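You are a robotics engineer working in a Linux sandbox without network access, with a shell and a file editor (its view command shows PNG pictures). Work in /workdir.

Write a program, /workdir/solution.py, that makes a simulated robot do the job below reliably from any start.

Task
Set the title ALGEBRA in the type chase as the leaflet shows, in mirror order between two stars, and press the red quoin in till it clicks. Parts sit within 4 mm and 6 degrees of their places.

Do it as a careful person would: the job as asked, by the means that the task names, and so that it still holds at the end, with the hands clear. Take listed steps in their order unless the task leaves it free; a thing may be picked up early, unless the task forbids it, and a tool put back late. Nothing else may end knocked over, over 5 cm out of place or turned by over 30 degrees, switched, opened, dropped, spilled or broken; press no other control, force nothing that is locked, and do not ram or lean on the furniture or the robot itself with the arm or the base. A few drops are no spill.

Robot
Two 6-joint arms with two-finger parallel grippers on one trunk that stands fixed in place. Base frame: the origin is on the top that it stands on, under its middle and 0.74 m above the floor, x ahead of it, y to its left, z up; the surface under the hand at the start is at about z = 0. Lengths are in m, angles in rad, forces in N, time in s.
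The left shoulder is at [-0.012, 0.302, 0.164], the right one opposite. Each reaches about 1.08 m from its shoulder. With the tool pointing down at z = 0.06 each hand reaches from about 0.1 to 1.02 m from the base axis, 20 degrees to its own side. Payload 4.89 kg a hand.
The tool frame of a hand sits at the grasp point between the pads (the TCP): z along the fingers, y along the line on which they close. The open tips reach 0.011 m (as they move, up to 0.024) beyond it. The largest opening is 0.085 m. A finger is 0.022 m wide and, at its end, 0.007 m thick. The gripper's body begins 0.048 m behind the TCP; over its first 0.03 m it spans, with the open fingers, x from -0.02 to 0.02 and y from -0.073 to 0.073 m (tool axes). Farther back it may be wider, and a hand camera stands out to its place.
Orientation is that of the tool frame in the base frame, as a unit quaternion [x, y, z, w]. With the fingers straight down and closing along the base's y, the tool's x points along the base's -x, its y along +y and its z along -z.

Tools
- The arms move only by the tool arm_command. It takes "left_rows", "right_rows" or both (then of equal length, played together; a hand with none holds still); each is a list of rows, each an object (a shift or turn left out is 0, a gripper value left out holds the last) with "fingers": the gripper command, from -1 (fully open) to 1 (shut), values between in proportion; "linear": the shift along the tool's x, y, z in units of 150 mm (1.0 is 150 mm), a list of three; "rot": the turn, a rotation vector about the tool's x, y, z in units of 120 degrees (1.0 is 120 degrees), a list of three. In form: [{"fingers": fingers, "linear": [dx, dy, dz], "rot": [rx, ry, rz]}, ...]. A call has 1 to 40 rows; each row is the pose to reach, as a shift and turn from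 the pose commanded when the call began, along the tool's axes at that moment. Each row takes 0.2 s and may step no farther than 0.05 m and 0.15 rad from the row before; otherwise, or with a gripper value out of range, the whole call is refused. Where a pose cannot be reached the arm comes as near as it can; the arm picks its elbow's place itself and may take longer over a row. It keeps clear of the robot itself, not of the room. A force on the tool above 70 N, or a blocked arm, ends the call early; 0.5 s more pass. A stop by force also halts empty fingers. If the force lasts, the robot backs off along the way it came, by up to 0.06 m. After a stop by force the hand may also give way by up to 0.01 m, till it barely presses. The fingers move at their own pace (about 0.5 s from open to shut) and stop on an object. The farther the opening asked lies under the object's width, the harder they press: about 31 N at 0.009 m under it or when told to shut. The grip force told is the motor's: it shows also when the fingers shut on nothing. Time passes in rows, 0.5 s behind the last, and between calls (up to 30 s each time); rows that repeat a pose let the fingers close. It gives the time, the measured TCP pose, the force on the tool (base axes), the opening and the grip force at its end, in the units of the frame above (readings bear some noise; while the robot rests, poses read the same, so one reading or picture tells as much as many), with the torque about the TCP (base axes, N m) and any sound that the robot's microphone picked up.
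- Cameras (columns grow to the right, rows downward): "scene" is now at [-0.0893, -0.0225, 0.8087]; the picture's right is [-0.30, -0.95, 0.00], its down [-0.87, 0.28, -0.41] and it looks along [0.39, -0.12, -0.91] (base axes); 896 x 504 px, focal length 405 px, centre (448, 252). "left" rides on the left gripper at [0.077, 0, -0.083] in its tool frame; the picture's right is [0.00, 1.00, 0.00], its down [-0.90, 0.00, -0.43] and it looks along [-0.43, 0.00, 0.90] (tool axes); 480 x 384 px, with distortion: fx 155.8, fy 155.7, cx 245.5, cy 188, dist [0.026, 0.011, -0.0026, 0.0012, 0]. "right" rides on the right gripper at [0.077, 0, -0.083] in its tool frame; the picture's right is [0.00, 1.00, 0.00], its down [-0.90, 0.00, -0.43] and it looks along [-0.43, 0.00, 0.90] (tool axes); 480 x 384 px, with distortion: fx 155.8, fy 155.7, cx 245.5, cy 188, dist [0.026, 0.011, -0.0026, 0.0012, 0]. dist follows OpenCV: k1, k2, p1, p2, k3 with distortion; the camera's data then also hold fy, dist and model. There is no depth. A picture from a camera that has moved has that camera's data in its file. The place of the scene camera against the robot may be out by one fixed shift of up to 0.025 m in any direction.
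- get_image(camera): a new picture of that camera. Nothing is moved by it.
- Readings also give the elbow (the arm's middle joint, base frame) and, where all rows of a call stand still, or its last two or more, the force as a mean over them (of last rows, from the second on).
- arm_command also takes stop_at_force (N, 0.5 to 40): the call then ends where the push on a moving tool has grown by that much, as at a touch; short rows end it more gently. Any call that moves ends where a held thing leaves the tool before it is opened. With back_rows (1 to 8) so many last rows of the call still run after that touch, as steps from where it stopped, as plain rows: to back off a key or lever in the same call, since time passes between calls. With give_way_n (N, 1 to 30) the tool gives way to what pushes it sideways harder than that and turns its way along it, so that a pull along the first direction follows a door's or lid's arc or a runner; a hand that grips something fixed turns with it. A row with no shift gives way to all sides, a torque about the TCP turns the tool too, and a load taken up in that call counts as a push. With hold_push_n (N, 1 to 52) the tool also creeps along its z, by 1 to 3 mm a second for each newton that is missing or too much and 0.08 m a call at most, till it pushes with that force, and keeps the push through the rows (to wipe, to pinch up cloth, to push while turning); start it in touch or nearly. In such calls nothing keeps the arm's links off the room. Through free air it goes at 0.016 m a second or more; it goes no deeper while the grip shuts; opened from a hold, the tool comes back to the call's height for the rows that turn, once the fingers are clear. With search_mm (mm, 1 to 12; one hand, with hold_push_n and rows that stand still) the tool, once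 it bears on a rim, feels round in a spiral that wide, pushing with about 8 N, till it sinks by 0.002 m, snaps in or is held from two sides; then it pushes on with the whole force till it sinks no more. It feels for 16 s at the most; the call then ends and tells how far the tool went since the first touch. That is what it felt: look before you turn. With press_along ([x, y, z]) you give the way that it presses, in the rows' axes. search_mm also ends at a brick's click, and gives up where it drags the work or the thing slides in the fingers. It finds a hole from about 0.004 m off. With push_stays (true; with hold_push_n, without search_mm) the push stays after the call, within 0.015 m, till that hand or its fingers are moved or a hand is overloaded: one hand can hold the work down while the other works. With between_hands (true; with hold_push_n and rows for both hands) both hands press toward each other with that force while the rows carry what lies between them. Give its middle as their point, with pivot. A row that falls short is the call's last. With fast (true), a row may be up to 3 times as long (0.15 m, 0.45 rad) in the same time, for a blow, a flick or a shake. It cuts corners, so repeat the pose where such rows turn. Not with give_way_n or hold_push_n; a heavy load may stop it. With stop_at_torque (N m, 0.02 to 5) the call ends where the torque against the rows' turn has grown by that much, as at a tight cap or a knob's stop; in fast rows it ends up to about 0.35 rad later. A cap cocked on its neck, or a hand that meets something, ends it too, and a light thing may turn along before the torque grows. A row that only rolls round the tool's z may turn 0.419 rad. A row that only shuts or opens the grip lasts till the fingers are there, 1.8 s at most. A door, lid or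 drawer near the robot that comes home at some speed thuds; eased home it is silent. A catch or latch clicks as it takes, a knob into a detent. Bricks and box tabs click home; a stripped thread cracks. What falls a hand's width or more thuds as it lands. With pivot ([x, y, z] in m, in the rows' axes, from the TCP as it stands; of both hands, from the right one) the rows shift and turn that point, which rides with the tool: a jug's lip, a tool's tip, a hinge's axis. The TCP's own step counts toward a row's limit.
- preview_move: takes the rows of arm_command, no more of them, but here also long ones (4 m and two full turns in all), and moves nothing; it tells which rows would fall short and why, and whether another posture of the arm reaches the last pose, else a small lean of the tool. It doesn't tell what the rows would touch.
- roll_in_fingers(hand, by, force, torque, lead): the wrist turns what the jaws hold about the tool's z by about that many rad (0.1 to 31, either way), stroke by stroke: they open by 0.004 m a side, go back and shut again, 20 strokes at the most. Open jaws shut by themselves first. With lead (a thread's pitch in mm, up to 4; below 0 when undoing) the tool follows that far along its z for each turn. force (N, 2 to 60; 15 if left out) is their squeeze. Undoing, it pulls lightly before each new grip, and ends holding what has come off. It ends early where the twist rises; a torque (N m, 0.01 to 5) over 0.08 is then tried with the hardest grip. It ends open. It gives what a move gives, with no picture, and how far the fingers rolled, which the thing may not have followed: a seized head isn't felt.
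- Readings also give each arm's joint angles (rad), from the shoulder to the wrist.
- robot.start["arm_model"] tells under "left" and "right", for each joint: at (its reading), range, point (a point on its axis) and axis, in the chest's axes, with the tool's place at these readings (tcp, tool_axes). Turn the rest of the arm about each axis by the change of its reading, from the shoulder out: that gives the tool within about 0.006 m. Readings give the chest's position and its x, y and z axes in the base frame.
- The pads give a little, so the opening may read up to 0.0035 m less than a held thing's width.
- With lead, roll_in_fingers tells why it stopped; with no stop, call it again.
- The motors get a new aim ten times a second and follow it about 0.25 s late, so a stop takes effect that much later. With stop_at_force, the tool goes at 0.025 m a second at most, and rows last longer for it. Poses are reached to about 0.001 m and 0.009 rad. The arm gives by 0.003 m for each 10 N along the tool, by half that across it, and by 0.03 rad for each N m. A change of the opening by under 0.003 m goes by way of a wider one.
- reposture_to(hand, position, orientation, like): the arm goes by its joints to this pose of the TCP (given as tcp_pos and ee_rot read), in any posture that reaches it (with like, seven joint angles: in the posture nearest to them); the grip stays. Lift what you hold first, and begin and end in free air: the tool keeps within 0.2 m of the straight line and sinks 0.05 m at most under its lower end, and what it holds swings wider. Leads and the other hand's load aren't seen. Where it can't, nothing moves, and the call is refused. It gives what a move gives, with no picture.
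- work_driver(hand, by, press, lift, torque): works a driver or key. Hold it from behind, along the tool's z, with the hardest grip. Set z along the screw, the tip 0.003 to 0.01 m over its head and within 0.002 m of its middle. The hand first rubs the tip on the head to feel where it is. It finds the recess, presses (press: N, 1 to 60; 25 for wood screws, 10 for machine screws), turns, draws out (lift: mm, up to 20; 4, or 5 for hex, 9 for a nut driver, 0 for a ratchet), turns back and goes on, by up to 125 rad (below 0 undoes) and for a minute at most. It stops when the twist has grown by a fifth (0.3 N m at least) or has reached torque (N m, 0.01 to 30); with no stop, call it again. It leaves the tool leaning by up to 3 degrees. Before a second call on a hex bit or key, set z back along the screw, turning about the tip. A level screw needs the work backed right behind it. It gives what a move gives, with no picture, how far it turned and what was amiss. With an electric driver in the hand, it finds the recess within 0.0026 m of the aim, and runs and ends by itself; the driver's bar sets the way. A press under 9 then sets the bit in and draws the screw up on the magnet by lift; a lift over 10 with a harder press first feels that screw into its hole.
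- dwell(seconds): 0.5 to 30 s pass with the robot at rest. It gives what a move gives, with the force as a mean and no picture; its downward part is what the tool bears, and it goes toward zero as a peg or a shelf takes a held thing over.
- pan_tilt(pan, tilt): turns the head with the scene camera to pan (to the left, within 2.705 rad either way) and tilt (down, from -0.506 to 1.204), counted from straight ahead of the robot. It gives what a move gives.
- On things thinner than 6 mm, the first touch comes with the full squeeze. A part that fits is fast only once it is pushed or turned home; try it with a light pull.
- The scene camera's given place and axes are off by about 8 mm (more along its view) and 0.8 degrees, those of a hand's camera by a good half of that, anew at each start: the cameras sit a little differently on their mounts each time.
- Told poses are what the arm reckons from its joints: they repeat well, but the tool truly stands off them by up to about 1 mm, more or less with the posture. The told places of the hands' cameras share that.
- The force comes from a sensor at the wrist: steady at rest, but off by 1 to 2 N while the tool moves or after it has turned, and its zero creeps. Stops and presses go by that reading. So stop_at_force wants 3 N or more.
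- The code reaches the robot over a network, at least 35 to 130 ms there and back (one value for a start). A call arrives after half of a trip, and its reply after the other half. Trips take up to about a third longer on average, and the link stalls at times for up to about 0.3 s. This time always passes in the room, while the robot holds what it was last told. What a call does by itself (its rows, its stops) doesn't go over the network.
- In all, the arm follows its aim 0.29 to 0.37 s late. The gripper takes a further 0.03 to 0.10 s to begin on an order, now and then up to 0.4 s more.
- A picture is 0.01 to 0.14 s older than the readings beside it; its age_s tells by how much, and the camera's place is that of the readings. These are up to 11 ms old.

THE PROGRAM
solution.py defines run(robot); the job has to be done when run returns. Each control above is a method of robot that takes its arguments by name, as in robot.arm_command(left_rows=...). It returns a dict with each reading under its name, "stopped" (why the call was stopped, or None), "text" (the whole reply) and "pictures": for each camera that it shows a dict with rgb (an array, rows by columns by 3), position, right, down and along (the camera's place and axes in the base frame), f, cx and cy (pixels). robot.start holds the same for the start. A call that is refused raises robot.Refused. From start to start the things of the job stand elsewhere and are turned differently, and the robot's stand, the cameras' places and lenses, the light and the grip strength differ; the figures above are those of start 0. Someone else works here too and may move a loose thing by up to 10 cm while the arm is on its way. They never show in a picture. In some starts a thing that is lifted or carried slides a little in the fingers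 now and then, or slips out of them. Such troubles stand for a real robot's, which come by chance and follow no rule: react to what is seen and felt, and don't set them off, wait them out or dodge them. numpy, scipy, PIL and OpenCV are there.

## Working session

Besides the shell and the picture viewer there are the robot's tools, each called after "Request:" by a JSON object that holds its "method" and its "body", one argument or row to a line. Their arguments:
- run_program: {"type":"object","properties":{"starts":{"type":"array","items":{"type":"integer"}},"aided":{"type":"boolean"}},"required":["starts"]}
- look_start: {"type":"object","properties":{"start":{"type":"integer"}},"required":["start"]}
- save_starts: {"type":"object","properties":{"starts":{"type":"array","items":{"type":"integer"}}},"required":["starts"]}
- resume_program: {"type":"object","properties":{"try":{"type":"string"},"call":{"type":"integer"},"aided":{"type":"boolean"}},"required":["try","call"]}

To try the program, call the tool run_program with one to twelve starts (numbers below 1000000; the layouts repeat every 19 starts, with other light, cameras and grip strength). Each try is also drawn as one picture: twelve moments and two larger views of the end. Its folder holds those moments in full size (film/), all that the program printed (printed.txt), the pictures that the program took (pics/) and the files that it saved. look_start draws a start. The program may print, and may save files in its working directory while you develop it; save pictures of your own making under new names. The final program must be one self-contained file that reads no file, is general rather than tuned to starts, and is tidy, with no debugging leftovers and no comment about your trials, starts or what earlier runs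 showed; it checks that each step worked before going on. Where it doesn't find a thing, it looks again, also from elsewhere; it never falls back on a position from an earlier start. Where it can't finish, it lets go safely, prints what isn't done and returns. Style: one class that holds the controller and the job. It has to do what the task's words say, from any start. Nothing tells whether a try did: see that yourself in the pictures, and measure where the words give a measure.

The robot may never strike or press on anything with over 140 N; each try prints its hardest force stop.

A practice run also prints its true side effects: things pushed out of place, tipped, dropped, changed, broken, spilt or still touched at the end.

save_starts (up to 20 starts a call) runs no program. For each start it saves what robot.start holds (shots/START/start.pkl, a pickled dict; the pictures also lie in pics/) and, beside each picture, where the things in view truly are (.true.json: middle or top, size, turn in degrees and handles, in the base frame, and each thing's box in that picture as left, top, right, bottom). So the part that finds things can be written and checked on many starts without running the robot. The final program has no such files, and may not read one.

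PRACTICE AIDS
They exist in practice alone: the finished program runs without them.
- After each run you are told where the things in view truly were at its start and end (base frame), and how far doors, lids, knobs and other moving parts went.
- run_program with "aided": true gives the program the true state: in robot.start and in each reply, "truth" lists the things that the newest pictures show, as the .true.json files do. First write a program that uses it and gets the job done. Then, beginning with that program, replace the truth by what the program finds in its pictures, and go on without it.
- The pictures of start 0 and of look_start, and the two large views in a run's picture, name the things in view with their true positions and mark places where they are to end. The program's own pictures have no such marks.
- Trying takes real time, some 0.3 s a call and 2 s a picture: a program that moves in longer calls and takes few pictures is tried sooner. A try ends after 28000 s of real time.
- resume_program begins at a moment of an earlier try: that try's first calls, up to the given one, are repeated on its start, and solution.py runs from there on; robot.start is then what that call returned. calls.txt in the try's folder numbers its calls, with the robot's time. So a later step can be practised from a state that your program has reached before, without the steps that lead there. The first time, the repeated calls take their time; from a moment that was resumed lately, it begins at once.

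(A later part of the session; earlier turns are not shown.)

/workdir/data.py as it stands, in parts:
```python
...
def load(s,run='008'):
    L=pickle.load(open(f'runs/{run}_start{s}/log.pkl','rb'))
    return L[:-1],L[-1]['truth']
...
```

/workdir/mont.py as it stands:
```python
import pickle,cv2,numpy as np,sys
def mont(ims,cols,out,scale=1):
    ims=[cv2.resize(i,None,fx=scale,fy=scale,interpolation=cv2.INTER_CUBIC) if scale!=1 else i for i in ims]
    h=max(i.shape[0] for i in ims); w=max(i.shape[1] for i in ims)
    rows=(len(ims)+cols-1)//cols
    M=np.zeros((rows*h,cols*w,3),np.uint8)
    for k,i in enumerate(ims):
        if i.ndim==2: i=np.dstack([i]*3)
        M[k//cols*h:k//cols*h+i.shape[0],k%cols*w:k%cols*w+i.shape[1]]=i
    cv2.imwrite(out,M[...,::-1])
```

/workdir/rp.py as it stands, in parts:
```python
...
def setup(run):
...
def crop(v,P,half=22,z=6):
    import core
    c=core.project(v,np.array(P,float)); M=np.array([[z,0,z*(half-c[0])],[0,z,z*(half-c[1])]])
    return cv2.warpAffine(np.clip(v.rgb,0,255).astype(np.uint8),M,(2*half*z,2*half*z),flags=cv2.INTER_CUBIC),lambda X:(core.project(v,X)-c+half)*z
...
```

```bash
cd /workdir && sed -n 830,1233p core.py; cat dev.py; cat nt.sh; cat ed.py
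```

```text
        return part

    def known_at(self, xy, reach):
        return any(np.linalg.norm(part.frame[:2] - xy) < reach for part in self.loose + self.seated)

    def forget(self, part):
        self.loose = [other for other in self.loose if other is not part]

    def all_found(self):
        return len(self.loose + self.seated) >= len(LINE + SPARES)

    def survey(self, views):
        """Bring the list of loose parts up to date; with each setback fainter traces are followed."""
        places = self.sightings(views)
        self.loose = [part for part in self.loose
                      if any(np.linalg.norm(xy - part.frame[:2]) < 15 for xy, _ in places)]
        misses = 0
        for xy, clarity in places:
            if clarity < 0.5 and (self.all_found() or misses >= 3 * self.setbacks):
                break
            blank = clarity < 0.5 and any(np.linalg.norm(xy - other) < 10 for other in self.blanks)
            if not blank and not self.known_at(xy, 15) and not self.inspect(xy):
                self.blanks.append(xy)
                misses += 1

    def find_nick(self, star):
        """Turn the star's frame so that its nick is on the -y side, as on the letters."""
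        for _ in range(2):
            for side in (-1, 1):
                view = self.look_at(top_of(star), [star.frame[2] + side * np.pi / 2], 85, 115)
                if view is None:
                    continue
                star.views.append(view)
                face = self.read_face([view], top_of(star), level(star.frame[2]), 5, STAR, np.pi)
                across, along = heading(star.frame[2] + side * np.pi / 2), heading(star.frame[2])
                wall = grid(np.arange(4, 14, 0.5), np.linspace(-4, 4, 9)) @ np.array([-UP, along])
                profile = sample(shade(view), project(view, face.middle + across * BODY / 2 + wall)).mean(1)
                dip = (np.minimum(profile[:-12], profile[12:]) - profile[6:-6]).max()
                self.note("nick", side, face.score, dip)
                if face.score > 0.55 and dip > 0.1:
                    star.frame[2] += np.pi * (side > 0)
                    star.faced = True
                    return True
            face = self.read_face(star.views, top_of(star), level(0), 5, STAR)
            if face.score < 0.6:
                break
            star.frame = np.r_[face.middle[:2], face.turn]
        return False

    def find_face(self, part):
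        """Look at a lying sort's sides. Returns how many of them could not be seen."""
        unseen = 0
        for bearing in part.frame[2] + np.array([0, 2, 1, 3]) * np.pi / 2:
            view = self.look_at(middle_of(part), [bearing], 105, 115)
            if view is None:
                unseen += 1
                continue
            part.views.append(view)
            plane = np.array([heading(bearing + np.pi / 2), UP])
            face = self.read_face([view], middle_of(part) + heading(bearing) * SORT_HEIGHT / 2, plane, 5,
                                  period=np.pi / 2)
            self.note("side", np.degrees(bearing), face.kind, face.score, face.frame)
            if face.score > 0.68:
                sizes = [(SORT_HEIGHT, BODY, WIDTH[face.kind]), (SORT_HEIGHT, WIDTH[face.kind], BODY)]
                part.size = np.array(sizes[bool(abs(np.cos(face.turn)) > 0.7)])
                part.kind, part.faced, part.frame[2] = face.kind, True, bearing
                self.refit(part, part.views)
                break
        return unseen

    def refit(self, part, views, reach=5):
        """Correct a part's frame from the views. False if it is not there any more."""
        if shows_face(part):
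            face = self.read_face(views, top_of(part), level(part.frame[2]), reach, part.kind, 2 * np.pi)
            found, frame = face.score > 0.58, np.r_[face.middle[:2], part.frame[2] + face.turn]
            score = face.score
        else:
            shape = (*part.size, part.base)
            if part.upright:
                shape = (*part.size[:2], QUOIN_HEAD, top_of(part)[2] - QUOIN_HEAD)
            score, box = fit_box(views, part.frame[:2], [shape], 4, part.kind == QUOIN)
            found, frame = score > 0.33, box[:3]
        change = np.r_[frame[:2] - part.frame[:2], wrap(frame[2] - part.frame[2], np.pi / 2)]
        self.note("refit", part.kind, score, change * [1, 1, 57.3])
        if not found or np.linalg.norm(change[:2]) > 6 or abs(change[2]) > 0.3:
            return False
        part.frame += change
        return True

    def still_there(self, part, view):
        """Correct a part's frame with a new view; an outline is fitted together with earlier ones."""
        if shows_face(part):
            return self.refit(part, [view])
        return self.refit(deepcopy(part), [view]) and self.refit(part, part.views[-3:] + [view])

    # ---- Handling

    def grasp(self, part, turn, lean, shift, spare):
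        """The tool's pose and opening for a grip on the part near its top; turn is in quarters."""
        tool = yawed(part.frame[2] + turn * np.pi / 2) @ pitched(lean) @ DOWN
        tips = top_of(part) + shift * heading(part.frame[2] + turn % 2 * np.pi / 2)
        tips[2] = max(tips[2] - 10.5, part.base + 2.5 + FINGER_WIDTH / 2 * abs(np.sin(lean)))
        width = part.size[1 - turn % 2]
        return (tips - TIP * tool[:, 2], tool), width + 2 * spare, width

    def grasp_fits(self, hand, part, grip):
        pose, gap, _ = self.grasp(part, *grip)
        return all(self.headroom(p, gap, part) > 1.5 and self.suits_arm(hand, p) for p in (pose, backed(pose, HOVER)))

    def choose_grip(self, part, grips):
        """The first of the grips that a hand can take, with that hand put to work."""
        for hand in self.hands_for(part.frame[1]):
            fitting = (grip for grip in grips if self.grasp_fits(hand, part, grip))
            tried = set()
            for grip in fitting:
                if grip[:2] not in tried:
                    tried.add(grip[:2])
                    self.use(hand)
                    pose = self.grasp(part, *grip)[0]
                    if self.can_reach(backed(pose, HOVER), pose):
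                        return grip
        return None

    def pick(self, part, grip):
        """Look at the part once more, take it and lift it."""
        self.note("PICK", self.hand, part.kind, part.frame, tuple(round(float(g), 2) for g in grip))
        if not self.travel(backed(self.grasp(part, *grip)[0], HOVER)):
            return False
        if not self.still_there(part, self.look()):
            self.forget(part)
            return False
        pose, gap, width = self.grasp(part, *grip)
        if self.headroom(pose, gap, part, 0) < 0:
            self.note("no room")
            return False
        self.forget(part)
        if self.follow([backed(pose, 20)], gap=gap) and self.lower(pose, 8):
            self.set_fingers(SHUT)
            position, axes = self.pose()
            self.note("gripped", self.gap(), width, position - pose[0])
            if abs(self.gap() - width) < (1.2 if part.upright else 7):
                middle = (middle_of(part) - position) @ axes * [1, 0, 1]
                self.load = SimpleNamespace(part=part, middle=middle, width=self.gap(),
                                            axes=pose[1].T @ yawed(part.frame[2]))
                self.withdraw()
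                return self.load is not None
            self.set_fingers(gap)
        self.note("no grip", self.pose()[0] - pose[0], self.state["stopped"])
        self.withdraw()
        return False

    def carrying(self, middle, axes):
        """The tool's pose that gives the load this middle and these axes."""
        tool = axes @ self.load.axes.T
        return middle - tool @ self.load.middle, tool

    def load_middle(self):
        position, axes = self.pose()
        return position + axes @ self.load.middle

    def release(self):
        if self.load:
            gap, self.load = self.load.width + 10, None
            self.set_fingers(gap)
        self.withdraw()

    def free_spots(self):
        """Level, roomy places on the board that both cameras can circle, nearest first."""
        points = to_world(self.board, grid(np.arange(-280, 281, 20), np.arange(-120, 111, 10)), 0).reshape(-1, 3)
        points[:, 2] = self.surface(points)
        good = (self.surface(points, 24) == points[:, 2]) & (points[:, 2] <= TRAY_Z)
        good &= self.skyline(points, 38) <= RIM_Z
        for base in self.base.values():
            good &= np.linalg.norm(points[:, :2] - base, axis=1) > 310
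        return sorted(points[good], key=lambda point: np.linalg.norm(point - self.pose()[0]))

    def put_down(self, upend=False):
        """Set the load down in a free place, on its former base or with its x up, and look at it."""
        turn = pitched(-np.pi / 2) if upend else np.eye(3)
        height = self.load.part.size[0 if upend else 2]
        for spot in self.free_spots()[::3][:12]:
            poses = [self.carrying(spot + height / 2 * UP, yawed(k * np.pi / 8) @ turn) for k in range(16)]
            poses = [pose for pose in poses if self.suits_arm(self.hand, pose)
                     and self.headroom(pose, self.load.width + 10) > 1]
            poses.sort(key=lambda pose: abs(self.posture(self.hand, pose)[5]))
            for position, axes in poses[:4]:
                above = (position + 12 * UP, axes)
                if not self.can_reach(above, (position, axes)):
                    continue
                self.note("put down", spot, upend)
                if self.travel(self.lifted(above)) and self.load:
                    self.lower((position - 4 * UP, axes), 4)
                if not self.load:
                    return False
                self.note("put at", self.pose()[0] - position)
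                if self.pose()[0][2] < position[2] + 9:
                    self.release()
                    return self.inspect(spot[:2]) is not None
                break
        return False

    def move_aside(self, part):
        """Bring a part to a place where it is easy to see and to grip."""
        grips = sorted(product(range(4), (0, 0.3, -0.3, 0.6, -0.6, 0.8, -0.8, 1.0), (0, 5, -5, 9, -9), (7, 4)),
                       key=lambda grip: 10 * abs(grip[1]) + abs(grip[2]) - grip[3])
        grip = self.choose_grip(part, grips)
        return grip is not None and self.pick(part, grip) and self.put_down()

    def stand_up(self, part):
        """Give a lying part a quarter turn towards standing: gripped leaning one way, set down the other."""
        if not part.faced and self.find_face(part) and not part.faced:
            return self.move_aside(part)
        grips = [(turn, lean, 2.5, spare) for spare in (7, 4)
                 for turn, lean in ((2, -0.6), (2, -0.7), (0, 0.95))]
        grip = self.choose_grip(part, grips)
        if grip is None:
            return self.move_aside(part)
        return self.pick(part, grip) and self.put_down(upend=True)

    # ---- Setting the line

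    def in_slot(self, u, v, foot):
        """The tool's pose that holds the load over or in the slot, its foot at that height."""
        return self.carrying(to_world(self.chase, (u, v), foot + self.load.part.size[2] / 2),
                             yawed(self.chase[2]))

    def foot(self):
        return self.load_middle()[2] - self.load.part.size[2] / 2

    def sits_in_hand(self, view):
        """Whether the load still is about where it was gripped."""
        part = self.load.part
        x, y, _ = self.pose()[1] @ self.load.axes[:, 0]
        held = make_part(part.kind, np.r_[self.load_middle()[:2], np.arctan2(y, x)], part.size, self.foot(), True)
        before = held.frame.copy()
        return self.refit(held, [view], (6, 2)) and np.linalg.norm((held.frame - before)[:2]) < 3.5

    def next_place(self, kind):
        """The u of the next part's middle when the line is packed to the left."""
        start = SLOT[0] + sum(part.size[0] for part in self.seated)
        return (start + SLOT[1]) / 2 if kind == QUOIN else start + WIDTH[kind] / 2

    def enter_slot(self, u):
        """Lower the load into the slot, feeling for it where it lands on a rim or on its neighbour."""
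        across, along = iter((0.6, -0.6, 1.2, -1.2, 1.8, -1.8)), iter((1.5, 3))
        v, shift, height = 0, 0, SLOT_Z + SORT_HEIGHT + 5
        while v is not None and shift is not None:
            self.follow([self.in_slot(u + shift, v, height)])
            if self.load:
                self.lower(self.in_slot(u + shift, v, SLOT_Z - 2), 4)
            if not self.load:
                break
            self.note("enter", shift, v, to_frame(self.chase, self.load_middle()) - (u, 0), self.foot(),
                      self.state[self.hand + "_ft_force"], self.state[self.hand + "_wrist_torque"])
            if self.foot() < CHASE_Z - 1.5:
                return True
            if self.foot() < SLOT_Z + SORT_HEIGHT - 3:
                v = next(across, None)
            else:
                shift = next(along, None)
            height = self.foot() + 3
            self.rise(3)
            if not self.load:
                break
        return False

    def insert(self):
        """Set the load next in the line. True once it is seen to sit there."""
        part = self.load.part
        u = self.next_place(part.kind)
        entry = u if part.kind == QUOIN else u + 2
        if not self.travel(self.in_slot(entry, 0, SLOT_Z + SORT_HEIGHT + 8)) or not self.load:
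            return False
        view = self.look()
        if not self.sits_in_hand(view) or not self.track_chase(view):
            return False
        if self.enter_slot(entry):
            if part.kind == QUOIN:
                self.press_home()
            else:
                v = to_frame(self.chase, self.load_middle())[1]
                self.follow([self.in_slot(u - 0.3, v, self.foot() + 0.7)], step=1, stop_at_force=4)
                self.note("slid", self.load and to_frame(self.chase, self.load_middle()) - (u, 0), self.state[self.hand + "_ft_force"])
        elif self.load:
            return False
        self.release()
        return self.confirm(part, u)

    def press_home(self):
        for force in (15, 25, 40):
            if self.load and not self.clicked:
                position, axes = self.pose()
                self.lower((position - 14 * UP, axes), force)
                self.note("press", force, self.clicked, self.pose()[0])

    def sits_at(self, part, u, view):
        part.frame, part.base = np.r_[to_world(self.chase, (u, 0), 0)[:2], self.chase[2]], SLOT_Z
        fits = self.refit(part, [view])
        offset = to_frame(self.chase, part.frame) - (u, 0)
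        self.note("sits", part.kind, fits, offset)
        part.frame = np.r_[to_world(self.chase, (u, 0), 0)[:2], self.chase[2]]
        return fits and np.linalg.norm(offset) < 2.8

    def confirm(self, part, u):
        """Look whether the part sits in the slot at u, and if so count it as set."""
        place = to_world(self.chase, (u, 0), SLOT_Z + SORT_HEIGHT)
        for again in range(3):
            view = self.look_at(place, [self.chase[2] + again * np.pi - np.pi / 2]) if again else self.look()
            if view and self.track_chase(view) and self.sits_at(part, u, view):
                self.seated.append(part)
                return True
        self.inspect(place[:2])
        return False

    def advance(self):
        """Take the next step towards the finished line. False if it went wrong."""
        kind = LINE[len(self.seated)]
        parts = sorted((part for part in self.loose if part.kind in (kind, None)),
                       key=lambda part: (not part.upright, part.kind is None))
        if not parts:
            return False
        part = parts[0]
        if not part.upright:
            return self.stand_up(part)
        if kind == STAR and not part.faced and not self.find_nick(part):
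            return self.move_aside(part)
        # The fingers keep clear of the neighbour on the left; the camera looks along the chase.
        shift = 0 if kind == QUOIN else (FINGER_WIDTH - part.size[0]) / 2 + 1
        turns = (2, 0) if (self.next_place(kind) < 0) == (self.setbacks % 2 == 0) else (0, 2)
        grip = self.choose_grip(part, [(turn, 0, shift, spare) for spare in (7, 4) for turn in turns])
        if grip is None:
            return self.move_aside(part)
        return self.pick(part, grip) and self.insert()

    def recover(self):
        """Put down what is held and look at everything anew."""
        self.setbacks += 1
        self.note("SETBACK", self.setbacks)
        if self.load:
            self.put_down()
        if self.load:
            self.let_go()
        if self.setbacks % 4 == 0:
            self.loose, self.blanks = [], []
        views = self.overview()
        if views:
            self.refind_chase(views)
            self.survey(views)

    def let_go(self):
        """Lower the load onto whatever lies below, and open the hand."""
        position, axes = self.pose()
        self.lower((position - self.load_middle()[2] * UP, axes), 4)
        self.release()

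    def prepare(self):
        """Park both hands, calibrate their cameras, and find the chase, the board and the parts."""
        for self.hand in SIDE:
            self.rise(max(0, 350 - self.pose()[0][2]))
            self.park()
        for hand in SIDE:
            for attempt in range(3):
                if (attempt or self.chase is None) and not self.find_chase():
                    return False
                self.use(hand)
                if self.calibrate():
                    break
            else:
                return False
        for self.setbacks in range(3):
            views = self.overview()
            if views and self.find_board(views):
                self.survey(views)
                return True
        return False

    def set_line(self):
        steps = 0
        while len(self.seated) < len(LINE) and self.setbacks < 10 and steps < 24:
            count, steps = len(self.seated), steps + 1
            if not self.advance():
                self.recover()
            if len(self.seated) > count:
                self.setbacks = steps = 0

    def run(self):
        try:
            if self.prepare():
                self.set_line()
        except self.robot.Refused as refusal:
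            print("A move was refused:", refusal)
        if self.load:
            self.let_go()
        self.park()
        if len(self.seated) < len(LINE):
            print("Not done: still to be set:", " ".join(LINE[len(self.seated):]))
        elif not self.clicked:
            print("Not done: the quoin is in, but no click was heard.")
        else:
            print("Done: the line is set and the quoin has clicked.")


def run(robot):
    Typesetter(robot).run()


# ---- dev hooks
import time, traceback, pickle
np.set_printoptions(suppress=True, precision=2, linewidth=220)
def strip(o): return {**o,'pictures':{c:{k:v for k,v in p.items() if k!='rgb'} for c,p in (o.get('pictures') or {}).items()}}
class Counted:
    def __init__(s, r): s.r=r; s.n=0; s.pics=0; s.start=r.start; s.Refused=r.Refused; s.truth={}; s.log=[('start',{},strip(r.start))]
    def __getattr__(s, name):
        f=getattr(s.r,name)
        def g(**k):
            s.n+=1; s.pics+=name=='get_image'; out=f(**k); s.log.append((name,k,strip(out)))
            if name=='get_image': s.truth=out.get('truth') or []
            return out
        return g
def note(self,*w):
    f=lambda x: f"{x:.2f}" if isinstance(x,(float,np.floating)) else str(x).replace('\n',' ')[:520]
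    LOG.write(f"[{self.robot.n} t{self.state['t']:.0f}] "+' '.join(map(f,w))+'\n'); LOG.flush()
Typesetter.note=note
def true_near(self,part):
    T=[t for t in self.robot.truth if t['name'].startswith(('brass','star','quoin'))]
    if not T: return ''
    t=min(T,key=lambda t:np.linalg.norm(np.array(t['centre'][:2])*1000-part.frame[:2]))
    k=t['name'][6].upper() if t['name'][0]=='b' else {'s':'*','q':'Q'}[t['name'][0]]
    d=np.array(t['centre'])*1000-middle_of(part)
    return f"true {k} off {d.round(1)} yaw {wrap(t['yaw']-np.degrees(part.frame[2]),180 if k in '*Q' else 360):.0f} tilt {t['tilt']}"
def _wrap():
    refit,identify=Typesetter.refit,Typesetter.identify
    def r(self,part,*a):
        ok=refit(self,part,*a); x=true_near(self,part)
        if x: self.note('   ',x)
        return ok
    def i(self,*a):
        p=identify(self,*a)
        if p is not None and true_near(self,p): self.note('   ',p.kind,true_near(self,p))
        return p
    Typesetter.refit,Typesetter.identify=r,i
_wrap()
def run(robot):
    global LOG
    LOG=open('notes.txt','w'); c=Counted(robot); t=Typesetter(c); t0=time.process_time()
    try: t.run()
    except Exception: print(traceback.format_exc()[-900:])
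    pickle.dump(c.log,open('rec.pkl','wb'))
    print('calls',c.n,'pics',c.pics,'t',round(t.state['t']),'cpu',round(time.process_time()-t0))
# usage: nt.sh run_dir [from-call] [to-call] [width]
awk -v a=${2:-0} -v b=${3:-99999} '{n=substr($1,2)+0} n>=a && n<=b' runs/$1/notes.txt | sed 's/^\[\([0-9]*\) t[0-9]*\]/\1/; s/  */ /g; s/hand would fall short: //; s/(1 is at the shoulder)//; s/\[ /[/g; s/ \]/]/g; s/ tilt 0$//' | awk '/^[0-9]+ (. |None )?true/{sub(/^[0-9]+ /,""); printf " | %s",$0; next} {printf "%s%s",(NR>1?"\n":""),$0} END{print ""}' | cut -c1-${4:-150}
class Ed:
    def __init__(s,f='core.py'): s.f=f; s.s=open(f).read()
    def cut(s,a,b,new):
        i=s.s.index(a); j=s.s.index(b,i); s.s=s.s[:i]+new+s.s[j:]
    def rep(s,a,b,n=1):
        assert s.s.count(a)>=1,a
        s.s=s.s.replace(a,b) if n==0 else s.s.replace(a,b,n)
    def save(s): open(s.f,'w').write(s.s)
```

```bash
cd /workdir && ls runs | tail -20; ls runs/015* | head -30; cat rp.py
```

```text
008_start3
008_start4
008_start5
008_start6
008_start8
008_start9
009_start1
010_start12
011_start12
012_start2
012_start3
012_start4
013_start2
013_start3
013_start4
014_start17
015_start10
015_start2
015_start4
015_start5
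runs/015_start10:
calls.txt
film
film.png
notes.txt
pics
printed.txt
rec.pkl
solution.py

runs/015_start2:
calls.txt
film
film.png
notes.txt
pics
printed.txt
rec.pkl
solution.py

runs/015_start4:
calls.txt
film
film.png
notes.txt
pics
printed.txt
rec.pkl
solution.py

"""Recorded runs: views (with the calibrated mounts) and truth by call number."""
import pickle,glob,cv2,numpy as np,os,importlib.util,sys
from types import SimpleNamespace
np.set_printoptions(suppress=True,precision=2,linewidth=200)
class Stop(Exception): pass
class Replay:
    class Refused(Exception): pass
    def __init__(s,run,until=10**9):
        s.log=pickle.load(open(f'runs/{run}/rec.pkl','rb')); s.start=s.log[0][2]; s.n=0; s.until=until
        fs=sorted(f for f in glob.glob(f'runs/{run}/pics/*.png') if not os.path.basename(f).startswith('000'))
        s.files=dict(zip([i for i,l in enumerate(s.log) if l[0]=='get_image'],fs))
    def reply(s,n):
        out=s.log[n][2]
        if n in s.files:
            c=s.log[n][1]['camera']; out={**out,'pictures':{c:{**out['pictures'][c],'rgb':cv2.imread(s.files[n])[...,::-1]}}}
        return out
    def __getattr__(s,name):
        def g(**k):
            s.n+=1
            if s.n>s.until or s.n>=len(s.log): raise Stop
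            assert s.log[s.n][0]==name,(s.n,name,s.log[s.n][0]); return s.reply(s.n)
        return g
def controller(run,until):
    """the run's own code, replayed up to a call"""
    src=open(f'runs/{run}/solution.py').read().split('# ---- dev hooks')[0]; g={'__name__':'old'}; exec(src,g)
    r=Replay(run,until); t=g['Typesetter'](r)
    try: t.run()
    except Stop: pass
    return t,r
def setup(run):
    import core
    f=f'runs/{run}/cal.pkl'
    if not os.path.exists(f):
        n=next(int(l[1:].split()[0]) for l in open(f'runs/{run}/notes.txt') if 'sightings' in l)
        t,r=controller(run,n); pickle.dump((t.mount,t.white,t.chase,t.board),open(f,'wb'))
    r=Replay(run); t=core.Typesetter(r); t.mount,t.white,t.chase,t.board=pickle.load(open(f,'rb'))
    def view(n,held=False):
        n=max(k for k in r.files if k<=n); r.n=n-1; t.hand=r.log[n][1]['camera']
        t.state=next(l[2] for l in r.log[n::-1] if l[0] in('arm_command','start')); t.load=held or None
        v=t.look(); t.load=None; v.truth=[x for x in r.log[n][2].get('truth') or [] if x['name'].startswith(('brass','star','quoin'))]; v.n=n; return v
    return t,r,view
def crop(v,P,half=22,z=6):
    import core
    c=core.project(v,np.array(P,float)); M=np.array([[z,0,z*(half-c[0])],[0,z,z*(half-c[1])]])
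    return cv2.warpAffine(np.clip(v.rgb,0,255).astype(np.uint8),M,(2*half*z,2*half*z),flags=cv2.INTER_CUBIC),lambda X:(core.project(v,X)-c+half)*z
def draw(v,box,half=22,z=6):
    import core
    mid=np.r_[box[:2],box[6]+box[5]/2]; im,f=crop(v,mid,half,z); C=f(mid+core.CORNERS*box[3:6]/2@core.yawed(box[2]).T)
    for i,j in core.EDGES: cv2.line(im,tuple(map(int,C[i].clip(-9999,9999).round())),tuple(map(int,C[j].clip(-9999,9999).round())),(0,255,255),1)
    cv2.putText(im,str(v.n),(2,12),0,0.4,(0,255,0),1)
    return im
```

```bash
cd /workdir && sh nt.sh 015_start2 190 300 170 | grep -v sightings | head -70; echo ------; sh nt.sh 015_start5 165 200 170 | grep -v sightings| head -30
```

```text
190 nick -1 0.89 0.45
191 PICK left * [153.11 311.96 5.32] (0.0, 0.6, 0.0, 7.0)
193 refit * 0.91 [-0.33 0.05 -0.08] | true * off [-0.8 -0. 0.5] yaw 1
196 gripped 21.20 21.10 [-0.35 -0.44 -0.41]
198 put down [277. 193. 16.] False
200 put at [0.18 0.33 0.56]
208 face [277. 193.] * 0.90 [278.43 193.26 39.] 156.75 | * true * off [-1.4 0.7 0.5] yaw 0
212 nick -1 0.75 0.22
213 PICK right * [375.65 -128.8 2.25] (0.0, 0.0, 5.8, 7.0)
216 refit * 0.82 [-0.19 0.11 2.21] | true * off [-0.5 -1.3 0.5] yaw -2
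219 gripped 21.20 21.10 [0.05 0.33 0.2]
223 refit * 0.88 [0.18 0.98 -1.3] | true * off [-0.1 -0.4 0.1] yaw 1
223 track right [0.41 0. 0.12] [0.11 0. 0.] 9 12
223 SETBACK 2
224 put down [157. 33. 12.] False
227 put at [0.59 0.22 -0.09]
235 face [157. 33.] * 0.85 [157.19 33.45 35.] 247.29 | * true * off [-0.2 -1.4 0.5] yaw -0
260 refind 0.87 [1.5 0. 0.]
263 nick -1 0.90 -0.01
266 nick 1 0.89 0.34
267 PICK left * [278.43 193.26 5.88] (0.0, 0.0, 5.8, 7.0)
269 refit * 0.90 [0.04 -0.03 0.8] | true * off [-1.5 0.8 0.5] yaw -1
272 gripped 21.20 21.10 [0.17 -0.31 -0.1]
275 refit * 0.71 [1.22 2.19 14.26] | true * off [-1.1 -0.8 0.1] yaw -14
275 track left [0.51 0. 0.02] [0.06 0. -0.] 13 14
277 enter 0 0 [0.6 -0.31] 20.33 [0.0, 0.1, -0.1] [-0.05, -0.02, -0.01]
278 slid [2.01 -0.36] [0.0, -0.5, 0.0]
281 track left [0.25 0. 0.03] [0.02 -0.02 0.] 23 32
281 refit * 0.89 [0.18 -0.85 0.77] | true * off [-1.1 0.4 0.5] yaw -1
281 sits * True [0.85 0.18]
282 PICK left A [316.96 -3.26 5.72] (0.0, 0.0, 3.0, 7.0)
284 refit A 0.92 [-0.03 -0.31 0.28] | true A off [-0.9 0.6 0.5] yaw -1
287 gripped 21.20 21.10 [0.03 -0.13 0.3]
290 refit A 0.76 [0.71 0.95 2.95] | true A off [-0.4 0.7 0.3] yaw -3
290 track left [-0.29 0. -0.08] [0.02 0. -0.] 20 20
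292 enter 0 0 [-0.01 -0.45] 19.68 [0.0, 0.1, 0.2] [0.04, 0.03, 0.01]
293 slid [1.66 -0.45] [-0.1, -0.5, -0.6]
296 track left [0.12 -0.99 0.03] [-0.03 0.01 0.] 38 49
296 refit A 0.89 [0.27 -0.18 -0.4] | true A off [-1.1 -0. 0.5] yaw 0
296 sits A True [0.18 0.27]
300 side 80.94 L 0.23 [-3.42 5.56 3.18]
------
167 gripped 21.20 21.10 [-0.14 0.52 -0.7]
170 refit A 0.76 [-1.04 -2.71 -1.03] | true A off [0.8 2.2 -2.5] yaw 1
170 track right [-0.28 0.25 0.02] [-0.03 -0.09 -0.] 102 105
172 enter 0 0 [0.57 0.09] 32.40 [-0.3, 0.1, 1.4] [0.03, -0.04, -0.01]
175 enter 0 0.60 [0.27 0.94] 22.70 [-0.2, 0.7, 1.2] [0.02, -0.1, 0.04]
176 slid [0.44 0.94] [-0.1, 0.0, -1.8]
179 track right [0.1 -0.35 -0.15] [-0.04 -0.11 -0.] 131 135
179 refit A 0.95 [-0.29 -0.44 0.2] | true A off [1.4 -0.5 0.5] yaw 0
179 sits A True [0.44 -0.28]
180 PICK right R [459.85 -118.82 5.24] (2.0, 0.0, 3.5, 7.0)
182 refit R 0.04 [-3.72 4.86 -4.08] | true B off [-20.9 35.8 0.5] yaw -22
182 SETBACK 1
```

```bash
cd /workdir && sh nt.sh 015_start10 130 290 170 | grep -v sightings | head -70; echo -----; sh nt.sh 015_start4 270 360 170 | grep -v sightings | head -40
```

```text
130 nick -1 0.87 -0.00
133 nick 1 0.87 0.40
134 PICK right * [388.89 -67.37 5.3] (2.0, 0.0, 5.8, 7.0)
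136 refit * 0.84 [0.18 0.08 -2.51] | true * off [-1.1 0.3 0.5] yaw 2
139 gripped 21.10 21.10 [0.05 -0.13 0.5]
142 refit * 0.86 [0.88 0.31 0.46] | true * off [-1.1 0. 0.] yaw 0 tilt 1
142 track right [0. 0.12 -0.1] [-0.03 0.1 -0.] 88 93
144 enter 0 0 [0.16 -0.28] 20.02 [-0.2, -0.3, 0.4] [0.04, 0.03, -0.03]
145 slid [0.19 -0.54] [0.2, -0.5, -0.6]
148 track right [0.16 -0.07 -0.07] [-0.08 0.08 0.] 94 114
148 refit * 0.80 [-0.36 0.16 -5.48] | true * off [-0.8 0.7 0.5] yaw 6
148 sits * True [-0.16 -0.36]
149 PICK right A [219.59 29.58 3.16] (2.0, 0.0, 3.0, 7.0)
151 refit A 0.91 [0.31 -0.28 0.37] | true A off [-1.9 0.7 0.5] yaw -0
154 gripped 21.10 21.10 [-0.5 0.27 0.4]
157 refit A 0.57 [1.1 -2.21 -5.55] | true A off [0.4 -1.4 -0.1] yaw 0
157 SETBACK 1
158 put down [366.29 11.86 12.] False
160 put at [-0.13 0.3 -0.02]
168 face [366.29 11.86] A 0.93 [366.7 10.89 35.] 225.11 | A true A off [-1.7 0.1 0.5] yaw -0
193 refind 0.87 [0. 0. 0.]
199 face [354.91 327.81] L 0.52 [344.37 332.45 23.] 344.64
199 boxes 0.16 [348.5 337.85 2.86 13.9 21.1 16. 18.] 0.64 [359.13 333.21 1.37 23. 21.1 16. 0.] | None true A off [-1.1 1.8 1.] yaw -84 tilt 90
205 face [285.02 303.51] B 0.90 [281.15 297.85 35.] 95.82 | B true B off [-0.1 1.1 0.5] yaw 0
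211 face [294.82 349.55] G 0.92 [295.87 349.95 23.] 175.69 | G true G off [0.1 1.1 0.5] yaw 0
212 PICK left A [366.7 10.89 3.93] (0.0, 0.0, 3.0, 7.0)
215 refit A 0.79 [-1.36 -1.06 3.65] | true A off [-0.3 1.2 0.5] yaw -4
218 gripped 21.10 21.10 [-0.06 0.03 0.3]
221 refit A 0.74 [-0.29 -0.69 2.38] | true A off [0.6 2.3 0.5] yaw -3 tilt 1
221 track left [-1.33 0.01 -0.3] [-0.12 0. -0.] 12 20
223 enter 0 0 [0.14 -0.19] 19.48 [-0.2, 0.1, 0.0] [0.04, -0.02, 0.0]
224 slid [0.48 0.2] [-0.4, -3.7, -0.4]
227 track left [0.72 -0.98 0.45] [-0.22 -0.16 0.] 28 38
227 refit A 0.80 [-0.29 -0.21 1.12] | true A off [-0.1 1.3 0.5] yaw -1
227 sits A True [0.21 -0.29]
228 PICK left R [410.19 46.63 0.47] (2.0, 0.0, 3.5, 7.0)
230 refit R 0.74 [-0.19 0.28 -0.62] | true R off [0. 1.1 0.5] yaw 0
233 gripped 21.10 21.10 [0.57 0.03 0.8]
237 refit R 0.68 [-0.16 -1.14 1.79] | true R off [0.1 0.9 -0.1] yaw -2
237 track left [-0.6 0.2 -0.08] [0.1 0.09 -0.3] 112 127
239 enter 0 0 [-0.28 0.23] 20.08 [0.3, -0.3, 0.2] [-0.03, -0.02, 0.01]
240 slid [-0.28 0.13] [0.0, -0.4, -1.1]
243 track left [0.09 -0.14 -0.04] [0.04 0.17 -0.18] 115 141
243 refit R 0.84 [-0.05 -0.88 0.24] | true R off [0. 0.4 0.5] yaw -0
243 sits R True [0.88 -0.05]
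244 PICK left B [281.15 297.85 1.67] (2.0, 0.0, 3.8, 7.0)
247 refit B 0.84 [-0.13 -0.35 -1.55] | true B off [-0. 1.5 0.5] yaw 2
250 gripped 21.10 21.10 [0.47 0.1 0.1]
254 refit B 0.77 [0.01 -1.32 -1.23] | true B off [-0.1 -0.1 0.7] yaw 1
254 track left [-0.32 -0.21 0.07] [0.15 0.14 -0.27] 98 112
256 enter 0 0 [0.89 0.19] 19.56 [0.2, -0.2, -0.2] [0.03, 0.01, -0.02]
257 slid [-0.31 0.3] [-0.2, -0.3, -0.9]
260 track left [0.26 0.22 -0.15] [0.12 0.26 -0.24] 99 126
260 refit B 0.85 [-0.07 -1.44 0.54] | true B off [0.1 0.6 0.5] yaw -1
260 sits B True [1.44 -0.07]
262 PICK right E [381.13 -150.59 0.07] (2.0, 0.0, 4.25, 7.0)
265 refit E 0.84 [-0.65 0.17 0.35] | true E off [-0.5 0.4 0.5] yaw -1
268 gripped 0.00 21.10 [0.19 -0.11 -0.5]
269 no grip [0.19 -0.11 -0.5] None
270 SETBACK 1
-----
270 PICK left B [184.83 388.11 1.4] (1.0, -0.6, 9.0, 4.0)
273 refit B 0.95 [-2.1 0.53 4.7] | true B off [2.3 1.4 -0.2] yaw 81 tilt 90
273 refit B 0.66 [-0.47 0.23 5.09] | true B off [0.6 1.7 -0.2] yaw 80 tilt 90
275 no grip [0.9 0.41 1.48] stopped in row 6 (left hand): the force on the tool changed by as much as was asked; the commanded pose now lies on the row's line, as far alo
276 SETBACK 2
302 refind 0.85 [1.5 -0. 0.]
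309 face [189. 376.] L 0.35 [192.52 374.42 23.] 90.34
309 boxes 0.17 [185.08 369.04 1.57 13.9 21.1 16. 18.] 0.42 [184.31 388.11 1.47 23. 21.1 16. 0.] | None true B off [0.7 1.9 0.] yaw 82 tilt 90
312 side 84.40 B 0.92 [-0.1 -0.29 4.72]
312 refit B 0.46 [0.46 -0.25 -2.75] | true B off [0.2 2.1 -0.2] yaw 84 tilt 90
313 preview left [147.62 134.71 179.25 0.76 0.73 -0.61] left row 11 (row 11: the arm would meet the robot's body; short by 0.03 m and 0.0 rad; no clear posture rea
314 PICK left B [184.77 387.85 1.43] (1.0, -0.6, 9.0, 4.0)
317 refit B 0.92 [-2.33 0.7 5.59] | true B off [2.6 1.4 -0.2] yaw 79 tilt 90
317 refit B 0.54 [-2.38 0.35 7.13] | true B off [2.6 1.8 -0.2] yaw 77 tilt 90
320 gripped 23.10 23.00 [0.56 -0.01 1.38]
322 put down [327. 262. 16.] False
324 put at [0.66 -0.34 -0.02]
332 face [327. 262.] F 0.09 [327.69 274.99 39.] 47.75
332 boxes 0.06 [324.87 250.18 2.38 13.9 21.1 16. 34.] 0.35 [324.91 260.16 2.37 23. 21.1 13. 16.]
332 SETBACK 3
357 refind 0.86 [0. 1.5 0.]
```

```bash
cd /workdir && grep -H -B4 LOST runs/*/notes.txt | grep -E "LOST|gripped|PICK" | cut -c1-170; grep -c PICK runs/01[0-5]*/notes.txt; python3 - <<'E'
import pickle
for run in ['013_start3','015_start5']:
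    log=pickle.load(open(f'/workdir/runs/{run}/rec.pkl','rb'))
    for i,(n,k,o) in enumerate(log):
        if 'left the tool' in o.get('text',''):
            rows=k.get('left_rows') or k.get('right_rows')
            print(run,i,len(rows),o['text'][:330].replace('\n',' | '))
E
```

```text
runs/013_start3/notes.txt-[171 t234] PICK right R [338.8  -96.62   4.76] (2.0, 0.0, 3.5, 7.0)
runs/013_start3/notes.txt-[176 t241] gripped 21.10 21.10 [0.26 0.19 0.6 ]
runs/013_start3/notes.txt:[177 t243] LOST R [ 338.9 -100.2   91. ] 0.00
runs/013_start3/notes.txt-[364 t503] PICK left A [267.47 173.91   5.9 ] (0.0, 0.0, 3.0, 7.0)
runs/013_start3/notes.txt-[369 t512] gripped 21.10 21.10 [0.17 0.04 0.3 ]
runs/013_start3/notes.txt:[371 t516] LOST A [247.   -3.1 101.2] 0.00
runs/015_start5/notes.txt-[260 t343] PICK right E [ 280.52 -399.47   -0.02] (0.0, 0.3, 0.0, 7.0)
runs/015_start5/notes.txt-[265 t353] gripped 21.20 21.10 [-0.12 -0.67  0.17]
runs/015_start5/notes.txt:[266 t355] LOST E [ 299.  -400.1   77.7] 0.00
runs/015_start5/notes.txt-[299 t389] PICK right E [ 291.3  -405.92    0.01] (0.0, 0.3, 0.0, 7.0)
runs/015_start5/notes.txt-[304 t398] gripped 21.20 21.10 [-0.04  0.33  0.27]
runs/015_start5/notes.txt:[305 t400] LOST E [ 309.5 -405.7   78. ] 0.00
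runs/010_start12/notes.txt:0
runs/011_start12/notes.txt:0
runs/012_start2/notes.txt:0
runs/012_start3/notes.txt:0
runs/012_start4/notes.txt:0
runs/013_start2/notes.txt:9
runs/013_start3/notes.txt:16
runs/013_start4/notes.txt:7
runs/015_start10/notes.txt:15
runs/015_start2/notes.txt:29
runs/015_start4/notes.txt:16
runs/015_start5/notes.txt:15
013_start3 371 18 t: 516.2 | left_tcp_pos: [0.247, -0.0031, 0.1012] | left_ee_rot: [0.594, 0.804, 0.002, 0.0] | left_ft_force: [-1.1, -1.1, -0.1] | left_wrist_torque: [0.16, -0.23, 0.01] | left_finger_gap: 0.0 | left_finger_force: 22.5 | left_joint angles: [0.862, 0.086, 0.0, 2.159, 2.244, 1.574, -0.41] | left_elbow: [0.0781, 0.3879, 0.5871] | right_tcp_pos: [0.44
015_start5 266 6 t: 355.3 | left_tcp_pos: [0.4491, 0.4485, 0.351] | left_ee_rot: [-0.004, 1.0, -0.001, -0.002] | left_ft_force: [-0.3, -0.5, 0.1] | left_mean force: [-0.06, -0.72, 0.17] | left_wrist_torque: [0.08, -0.02, 0.0] | left_finger_gap: 0.0348 | left_finger_force: 0.1 | left_joint angles: [-0.424, -0.297, 0.0, 1.808, 1.508, 1.571, -0.417] | left_elbow: [-
```

```bash
cd /workdir && cat pv.py; grep -H "PICK .* Q" runs/01[35]*/notes.txt | cut -c1-120; grep -H "| *Q true\|boxes" runs/015_start10/notes.txt | cut -c1-150 | head; cat > t30.py <<'E'
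from rp import *
import core,re
ims=[]
for run in ['015_start10','015_start4','015_start5','013_start3']:
    t,r,view=setup(run)
    n=0
    for k in sorted(r.files):
        if r.log[k][1]['camera']=='scene' : continue
        T=[x for x in r.log[k][2].get('truth') or [] if x['name'].startswith('quoin')]
        if not T: continue
        c=np.array(T[0]['centre'])*1000; p=np.array(r.log[k][2]['pictures'][r.log[k][1]['camera']]['position'])*1000
        if np.linalg.norm(c-p)<165 and k>60 and n<4:
            v=view(k); ims.append(crop(v,c,36,4)[0]); n+=1
    while n<4: ims.append(np.zeros_like(ims[0])); n+=1
print(T)
im=np.vstack([np.hstack(ims[i:i+4]) for i in range(0,len(ims),4)])
cv2.imwrite('v/a.png',im[...,::-1])
E
python3 t30.py
```

```text
# usage: pv.py run cols scale call[:x0,y0,x1,y1] ...   (call = number of the get_image call)
import sys,glob,cv2,numpy as np
from mont import mont
run,cols,scale=sys.argv[1],int(sys.argv[2]),float(sys.argv[3])
calls=[int(l.split()[0]) for l in open(f'runs/{run}/calls.txt') if 'get_image' in l]
fs=sorted(f for f in glob.glob(f'runs/{run}/pics/*.png') if not f.split('/')[-1].startswith('000'))
ims=[]
for a in sys.argv[4:]:
    c,*box=a.split(':'); c=int(c); k=max(i for i,x in enumerate(calls) if x<=c)
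    im=cv2.imread(fs[k])[...,::-1].copy()
    if box: x0,y0,x1,y1=map(int,box[0].split(',')); im=im[y0:y1,x0:x1].copy()
    cv2.putText(im,str(calls[k]),(2,12),0,0.4,(0,255,255),1); ims.append(im)
print(len(calls),len(fs))
mont(ims,cols,'v/a.png',scale)
runs/013_start3/notes.txt:[469 t637] PICK right Q [ 241.36 -244.11    2.88] (0.0, 0.0, 0.0, 7.0)
runs/015_start10/notes.txt:[458 t694] PICK right Q [ 321.28 -271.87    0.11] (0.0, 0.0, 0.0, 7.0)
runs/015_start4/notes.txt:[519 t783] PICK right Q [ 264.12 -202.25    1.57] (0.0, 0.0, 0.0, 7.0)
runs/015_start5/notes.txt:[478 t675] PICK right Q [ 346.11 -200.47   -0.06] (0.0, 0.0, 0.0, 7.0)
runs/015_start10/notes.txt:[121 t169] boxes 1.02 [ 321.28 -271.87    0.11   13.9    21.1    16.     34.  ] 0.26 [ 320.5  -271.72    1.73   21.1    13.
runs/015_start10/notes.txt:[199 t273] boxes 0.16 [348.5  337.85   2.86  13.9   21.1   16.    18.  ] 0.64 [359.13 333.21   1.37  23.    21.1   16.     
[{'name': 'quoin', 'centre': [0.237, -0.1, 0.037], 'size': [0.014, 0.021, 0.034], 'yaw': 91.0, 'tilt': 0, 'foot_top_z': [0.02, 0.054]}]
```

View /workdir/v/a.png

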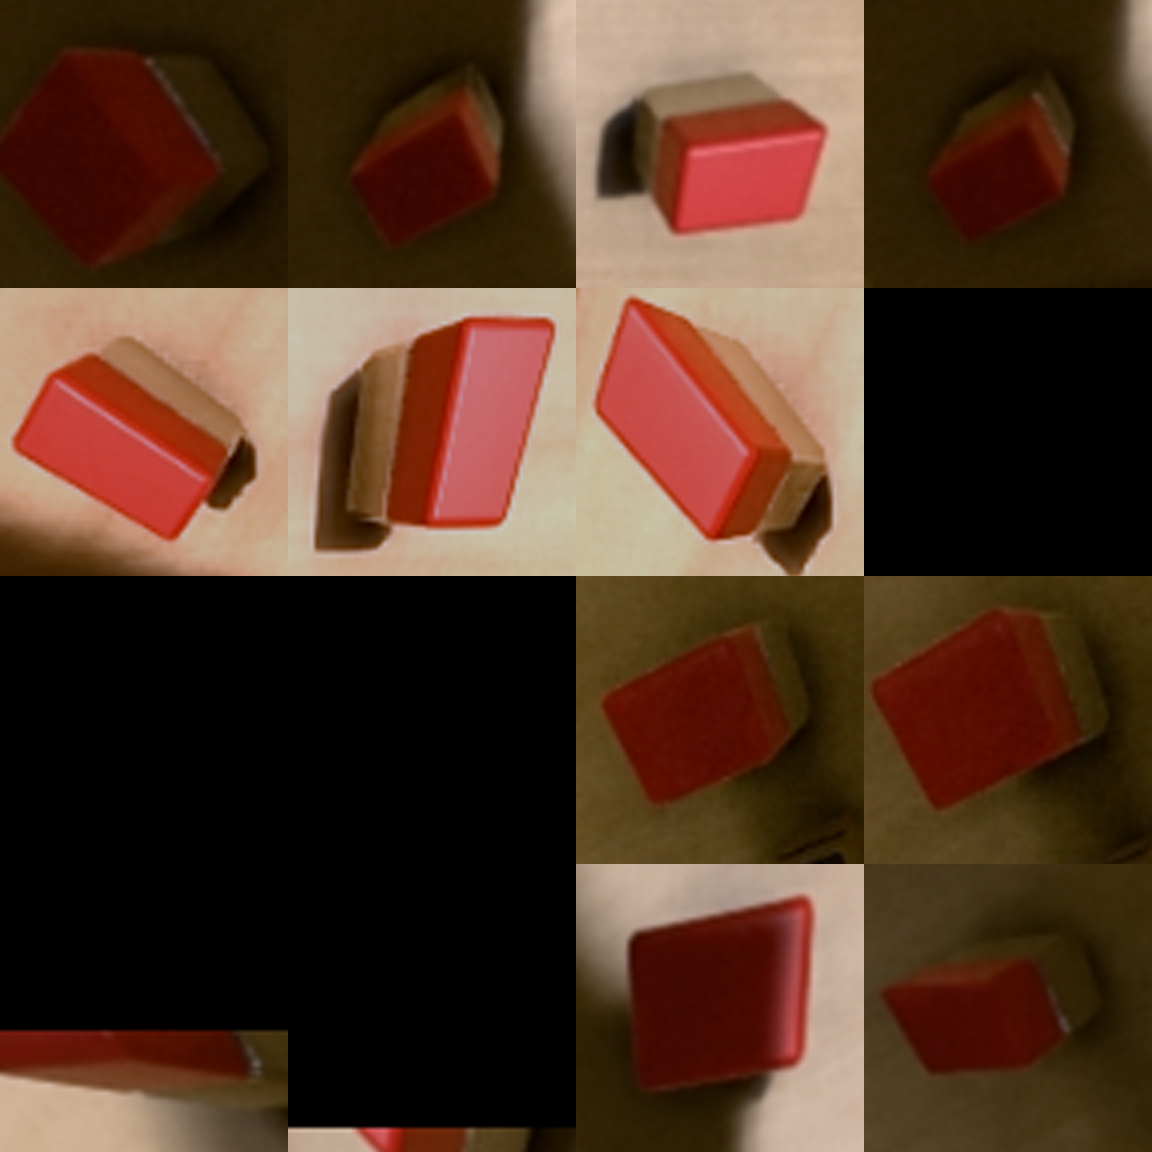

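```bash
cd /workdir && sh nt.sh 015_start4 357 400 170 | grep -v sightings | head -20; cat > t31.py <<'E'
from rp import *
import core
ims=[]
for run,calls in [('015_start4',(329,332,306,309,273,317)),('015_start10',(196,199))]:
    t,r,view=setup(run)
    for k in calls:
        v=view(k); T=[x for x in v.truth if x['tilt']>45][0]; c=np.array(T['centre'])*1000; print(k,T)
        im=crop(v,c,36,4)[0]; ims.append(im)
im=np.vstack([np.hstack(ims[i:i+4]) for i in range(0,len(ims),4)])
cv2.imwrite('v/a.png',im[...,::-1])
E
python3 t31.py | cut -c1-150
```

```text
357 refind 0.86 [0. 1.5 0.]
364 face [329. 264.] L 0.33 [316.81 275.69 39.] 130.35
364 boxes 0.17 [323.58 270.89 2.35 13.9 21.1 16. 34.] 0.52 [325.17 259.08 0.79 23. 21.1 13. 16.] | None true B off [0.8 0.9 1.5] yaw -75 tilt 90
367 side 45.44 L 0.45 [5.02 -4.7 1.54]
370 side 225.44 L 0.54 [4.09 0.11 -0.05]
373 side 135.44 G 0.51 [5.18 -2.61 5.87]
377 side 315.44 B 0.88 [0.57 1.57 4.7]
377 refit B 0.55 [-0.71 0.51 -5.27] | true B off [1.5 0.4 -0.2] yaw 20 tilt 90
378 PICK left B [324.46 259.6 5.41] (2.0, -0.6, 2.5, 7.0)
380 refit B 0.78 [0.88 -0.71 4.44] | true B off [0.7 1.1 -0.2] yaw 15 tilt 90
380 refit B 0.62 [0.22 0.17 0.17] | true B off [1.3 0.2 -0.2] yaw 20 tilt 90
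383 gripped 21.20 21.10 [-0.07 0.87 -0.12]
385 put down [337. 242. 16.] True
388 put at [-0.05 0.52 -0.56]
396 face [337. 242.] B 0.93 [336.32 241.87 39.] 111.91 | B true B off [0.7 1.1 0.5] yaw 0
397 PICK left B [336.32 241.87 1.95] (0.0, 0.0, 3.8, 7.0)
400 refit B 0.95 [-0.06 0.21 -0.32] | true B off [0.7 0.9 0.5] yaw 0
329 {'name': 'brass b letter', 'centre': [0.326, 0.26, 0.024], 'size': [0.016, 0.021, 0.023], 'yaw': -30.0, 'tilt': 90, 'foot_top_z': [0.016, 0.032]}
332 {'name': 'brass b letter', 'centre': [0.326, 0.26, 0.024], 'size': [0.016, 0.021, 0.023], 'yaw': -30.0, 'tilt': 90, 'foot_top_z': [0.016, 0.032]}
306 {'name': 'brass b letter', 'centre': [0.185, 0.39, 0.008], 'size': [0.016, 0.021, 0.023], 'yaw': 166.0, 'tilt': 90, 'foot_top_z': [0.0, 0.016]}
309 {'name': 'brass b letter', 'centre': [0.185, 0.39, 0.008], 'size': [0.016, 0.021, 0.023], 'yaw': 166.0, 'tilt': 90, 'foot_top_z': [0.0, 0.016]}
273 {'name': 'brass b letter', 'centre': [0.185, 0.39, 0.008], 'size': [0.016, 0.021, 0.023], 'yaw': 166.0, 'tilt': 90, 'foot_top_z': [0.0, 0.016]}
317 {'name': 'brass b letter', 'centre': [0.185, 0.39, 0.008], 'size': [0.016, 0.021, 0.023], 'yaw': 166.0, 'tilt': 90, 'foot_top_z': [0.0, 0.016]}
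196 {'name': 'brass a letter', 'centre': [0.358, 0.335, 0.009], 'size': [0.018, 0.021, 0.023], 'yaw': -6.0, 'tilt': 90, 'foot_top_z': [0.0, 0.018]}
199 {'name': 'brass a letter', 'centre': [0.358, 0.335, 0.009], 'size': [0.018, 0.021, 0.023], 'yaw': -6.0, 'tilt': 90, 'foot_top_z': [0.0, 0.018]}
```

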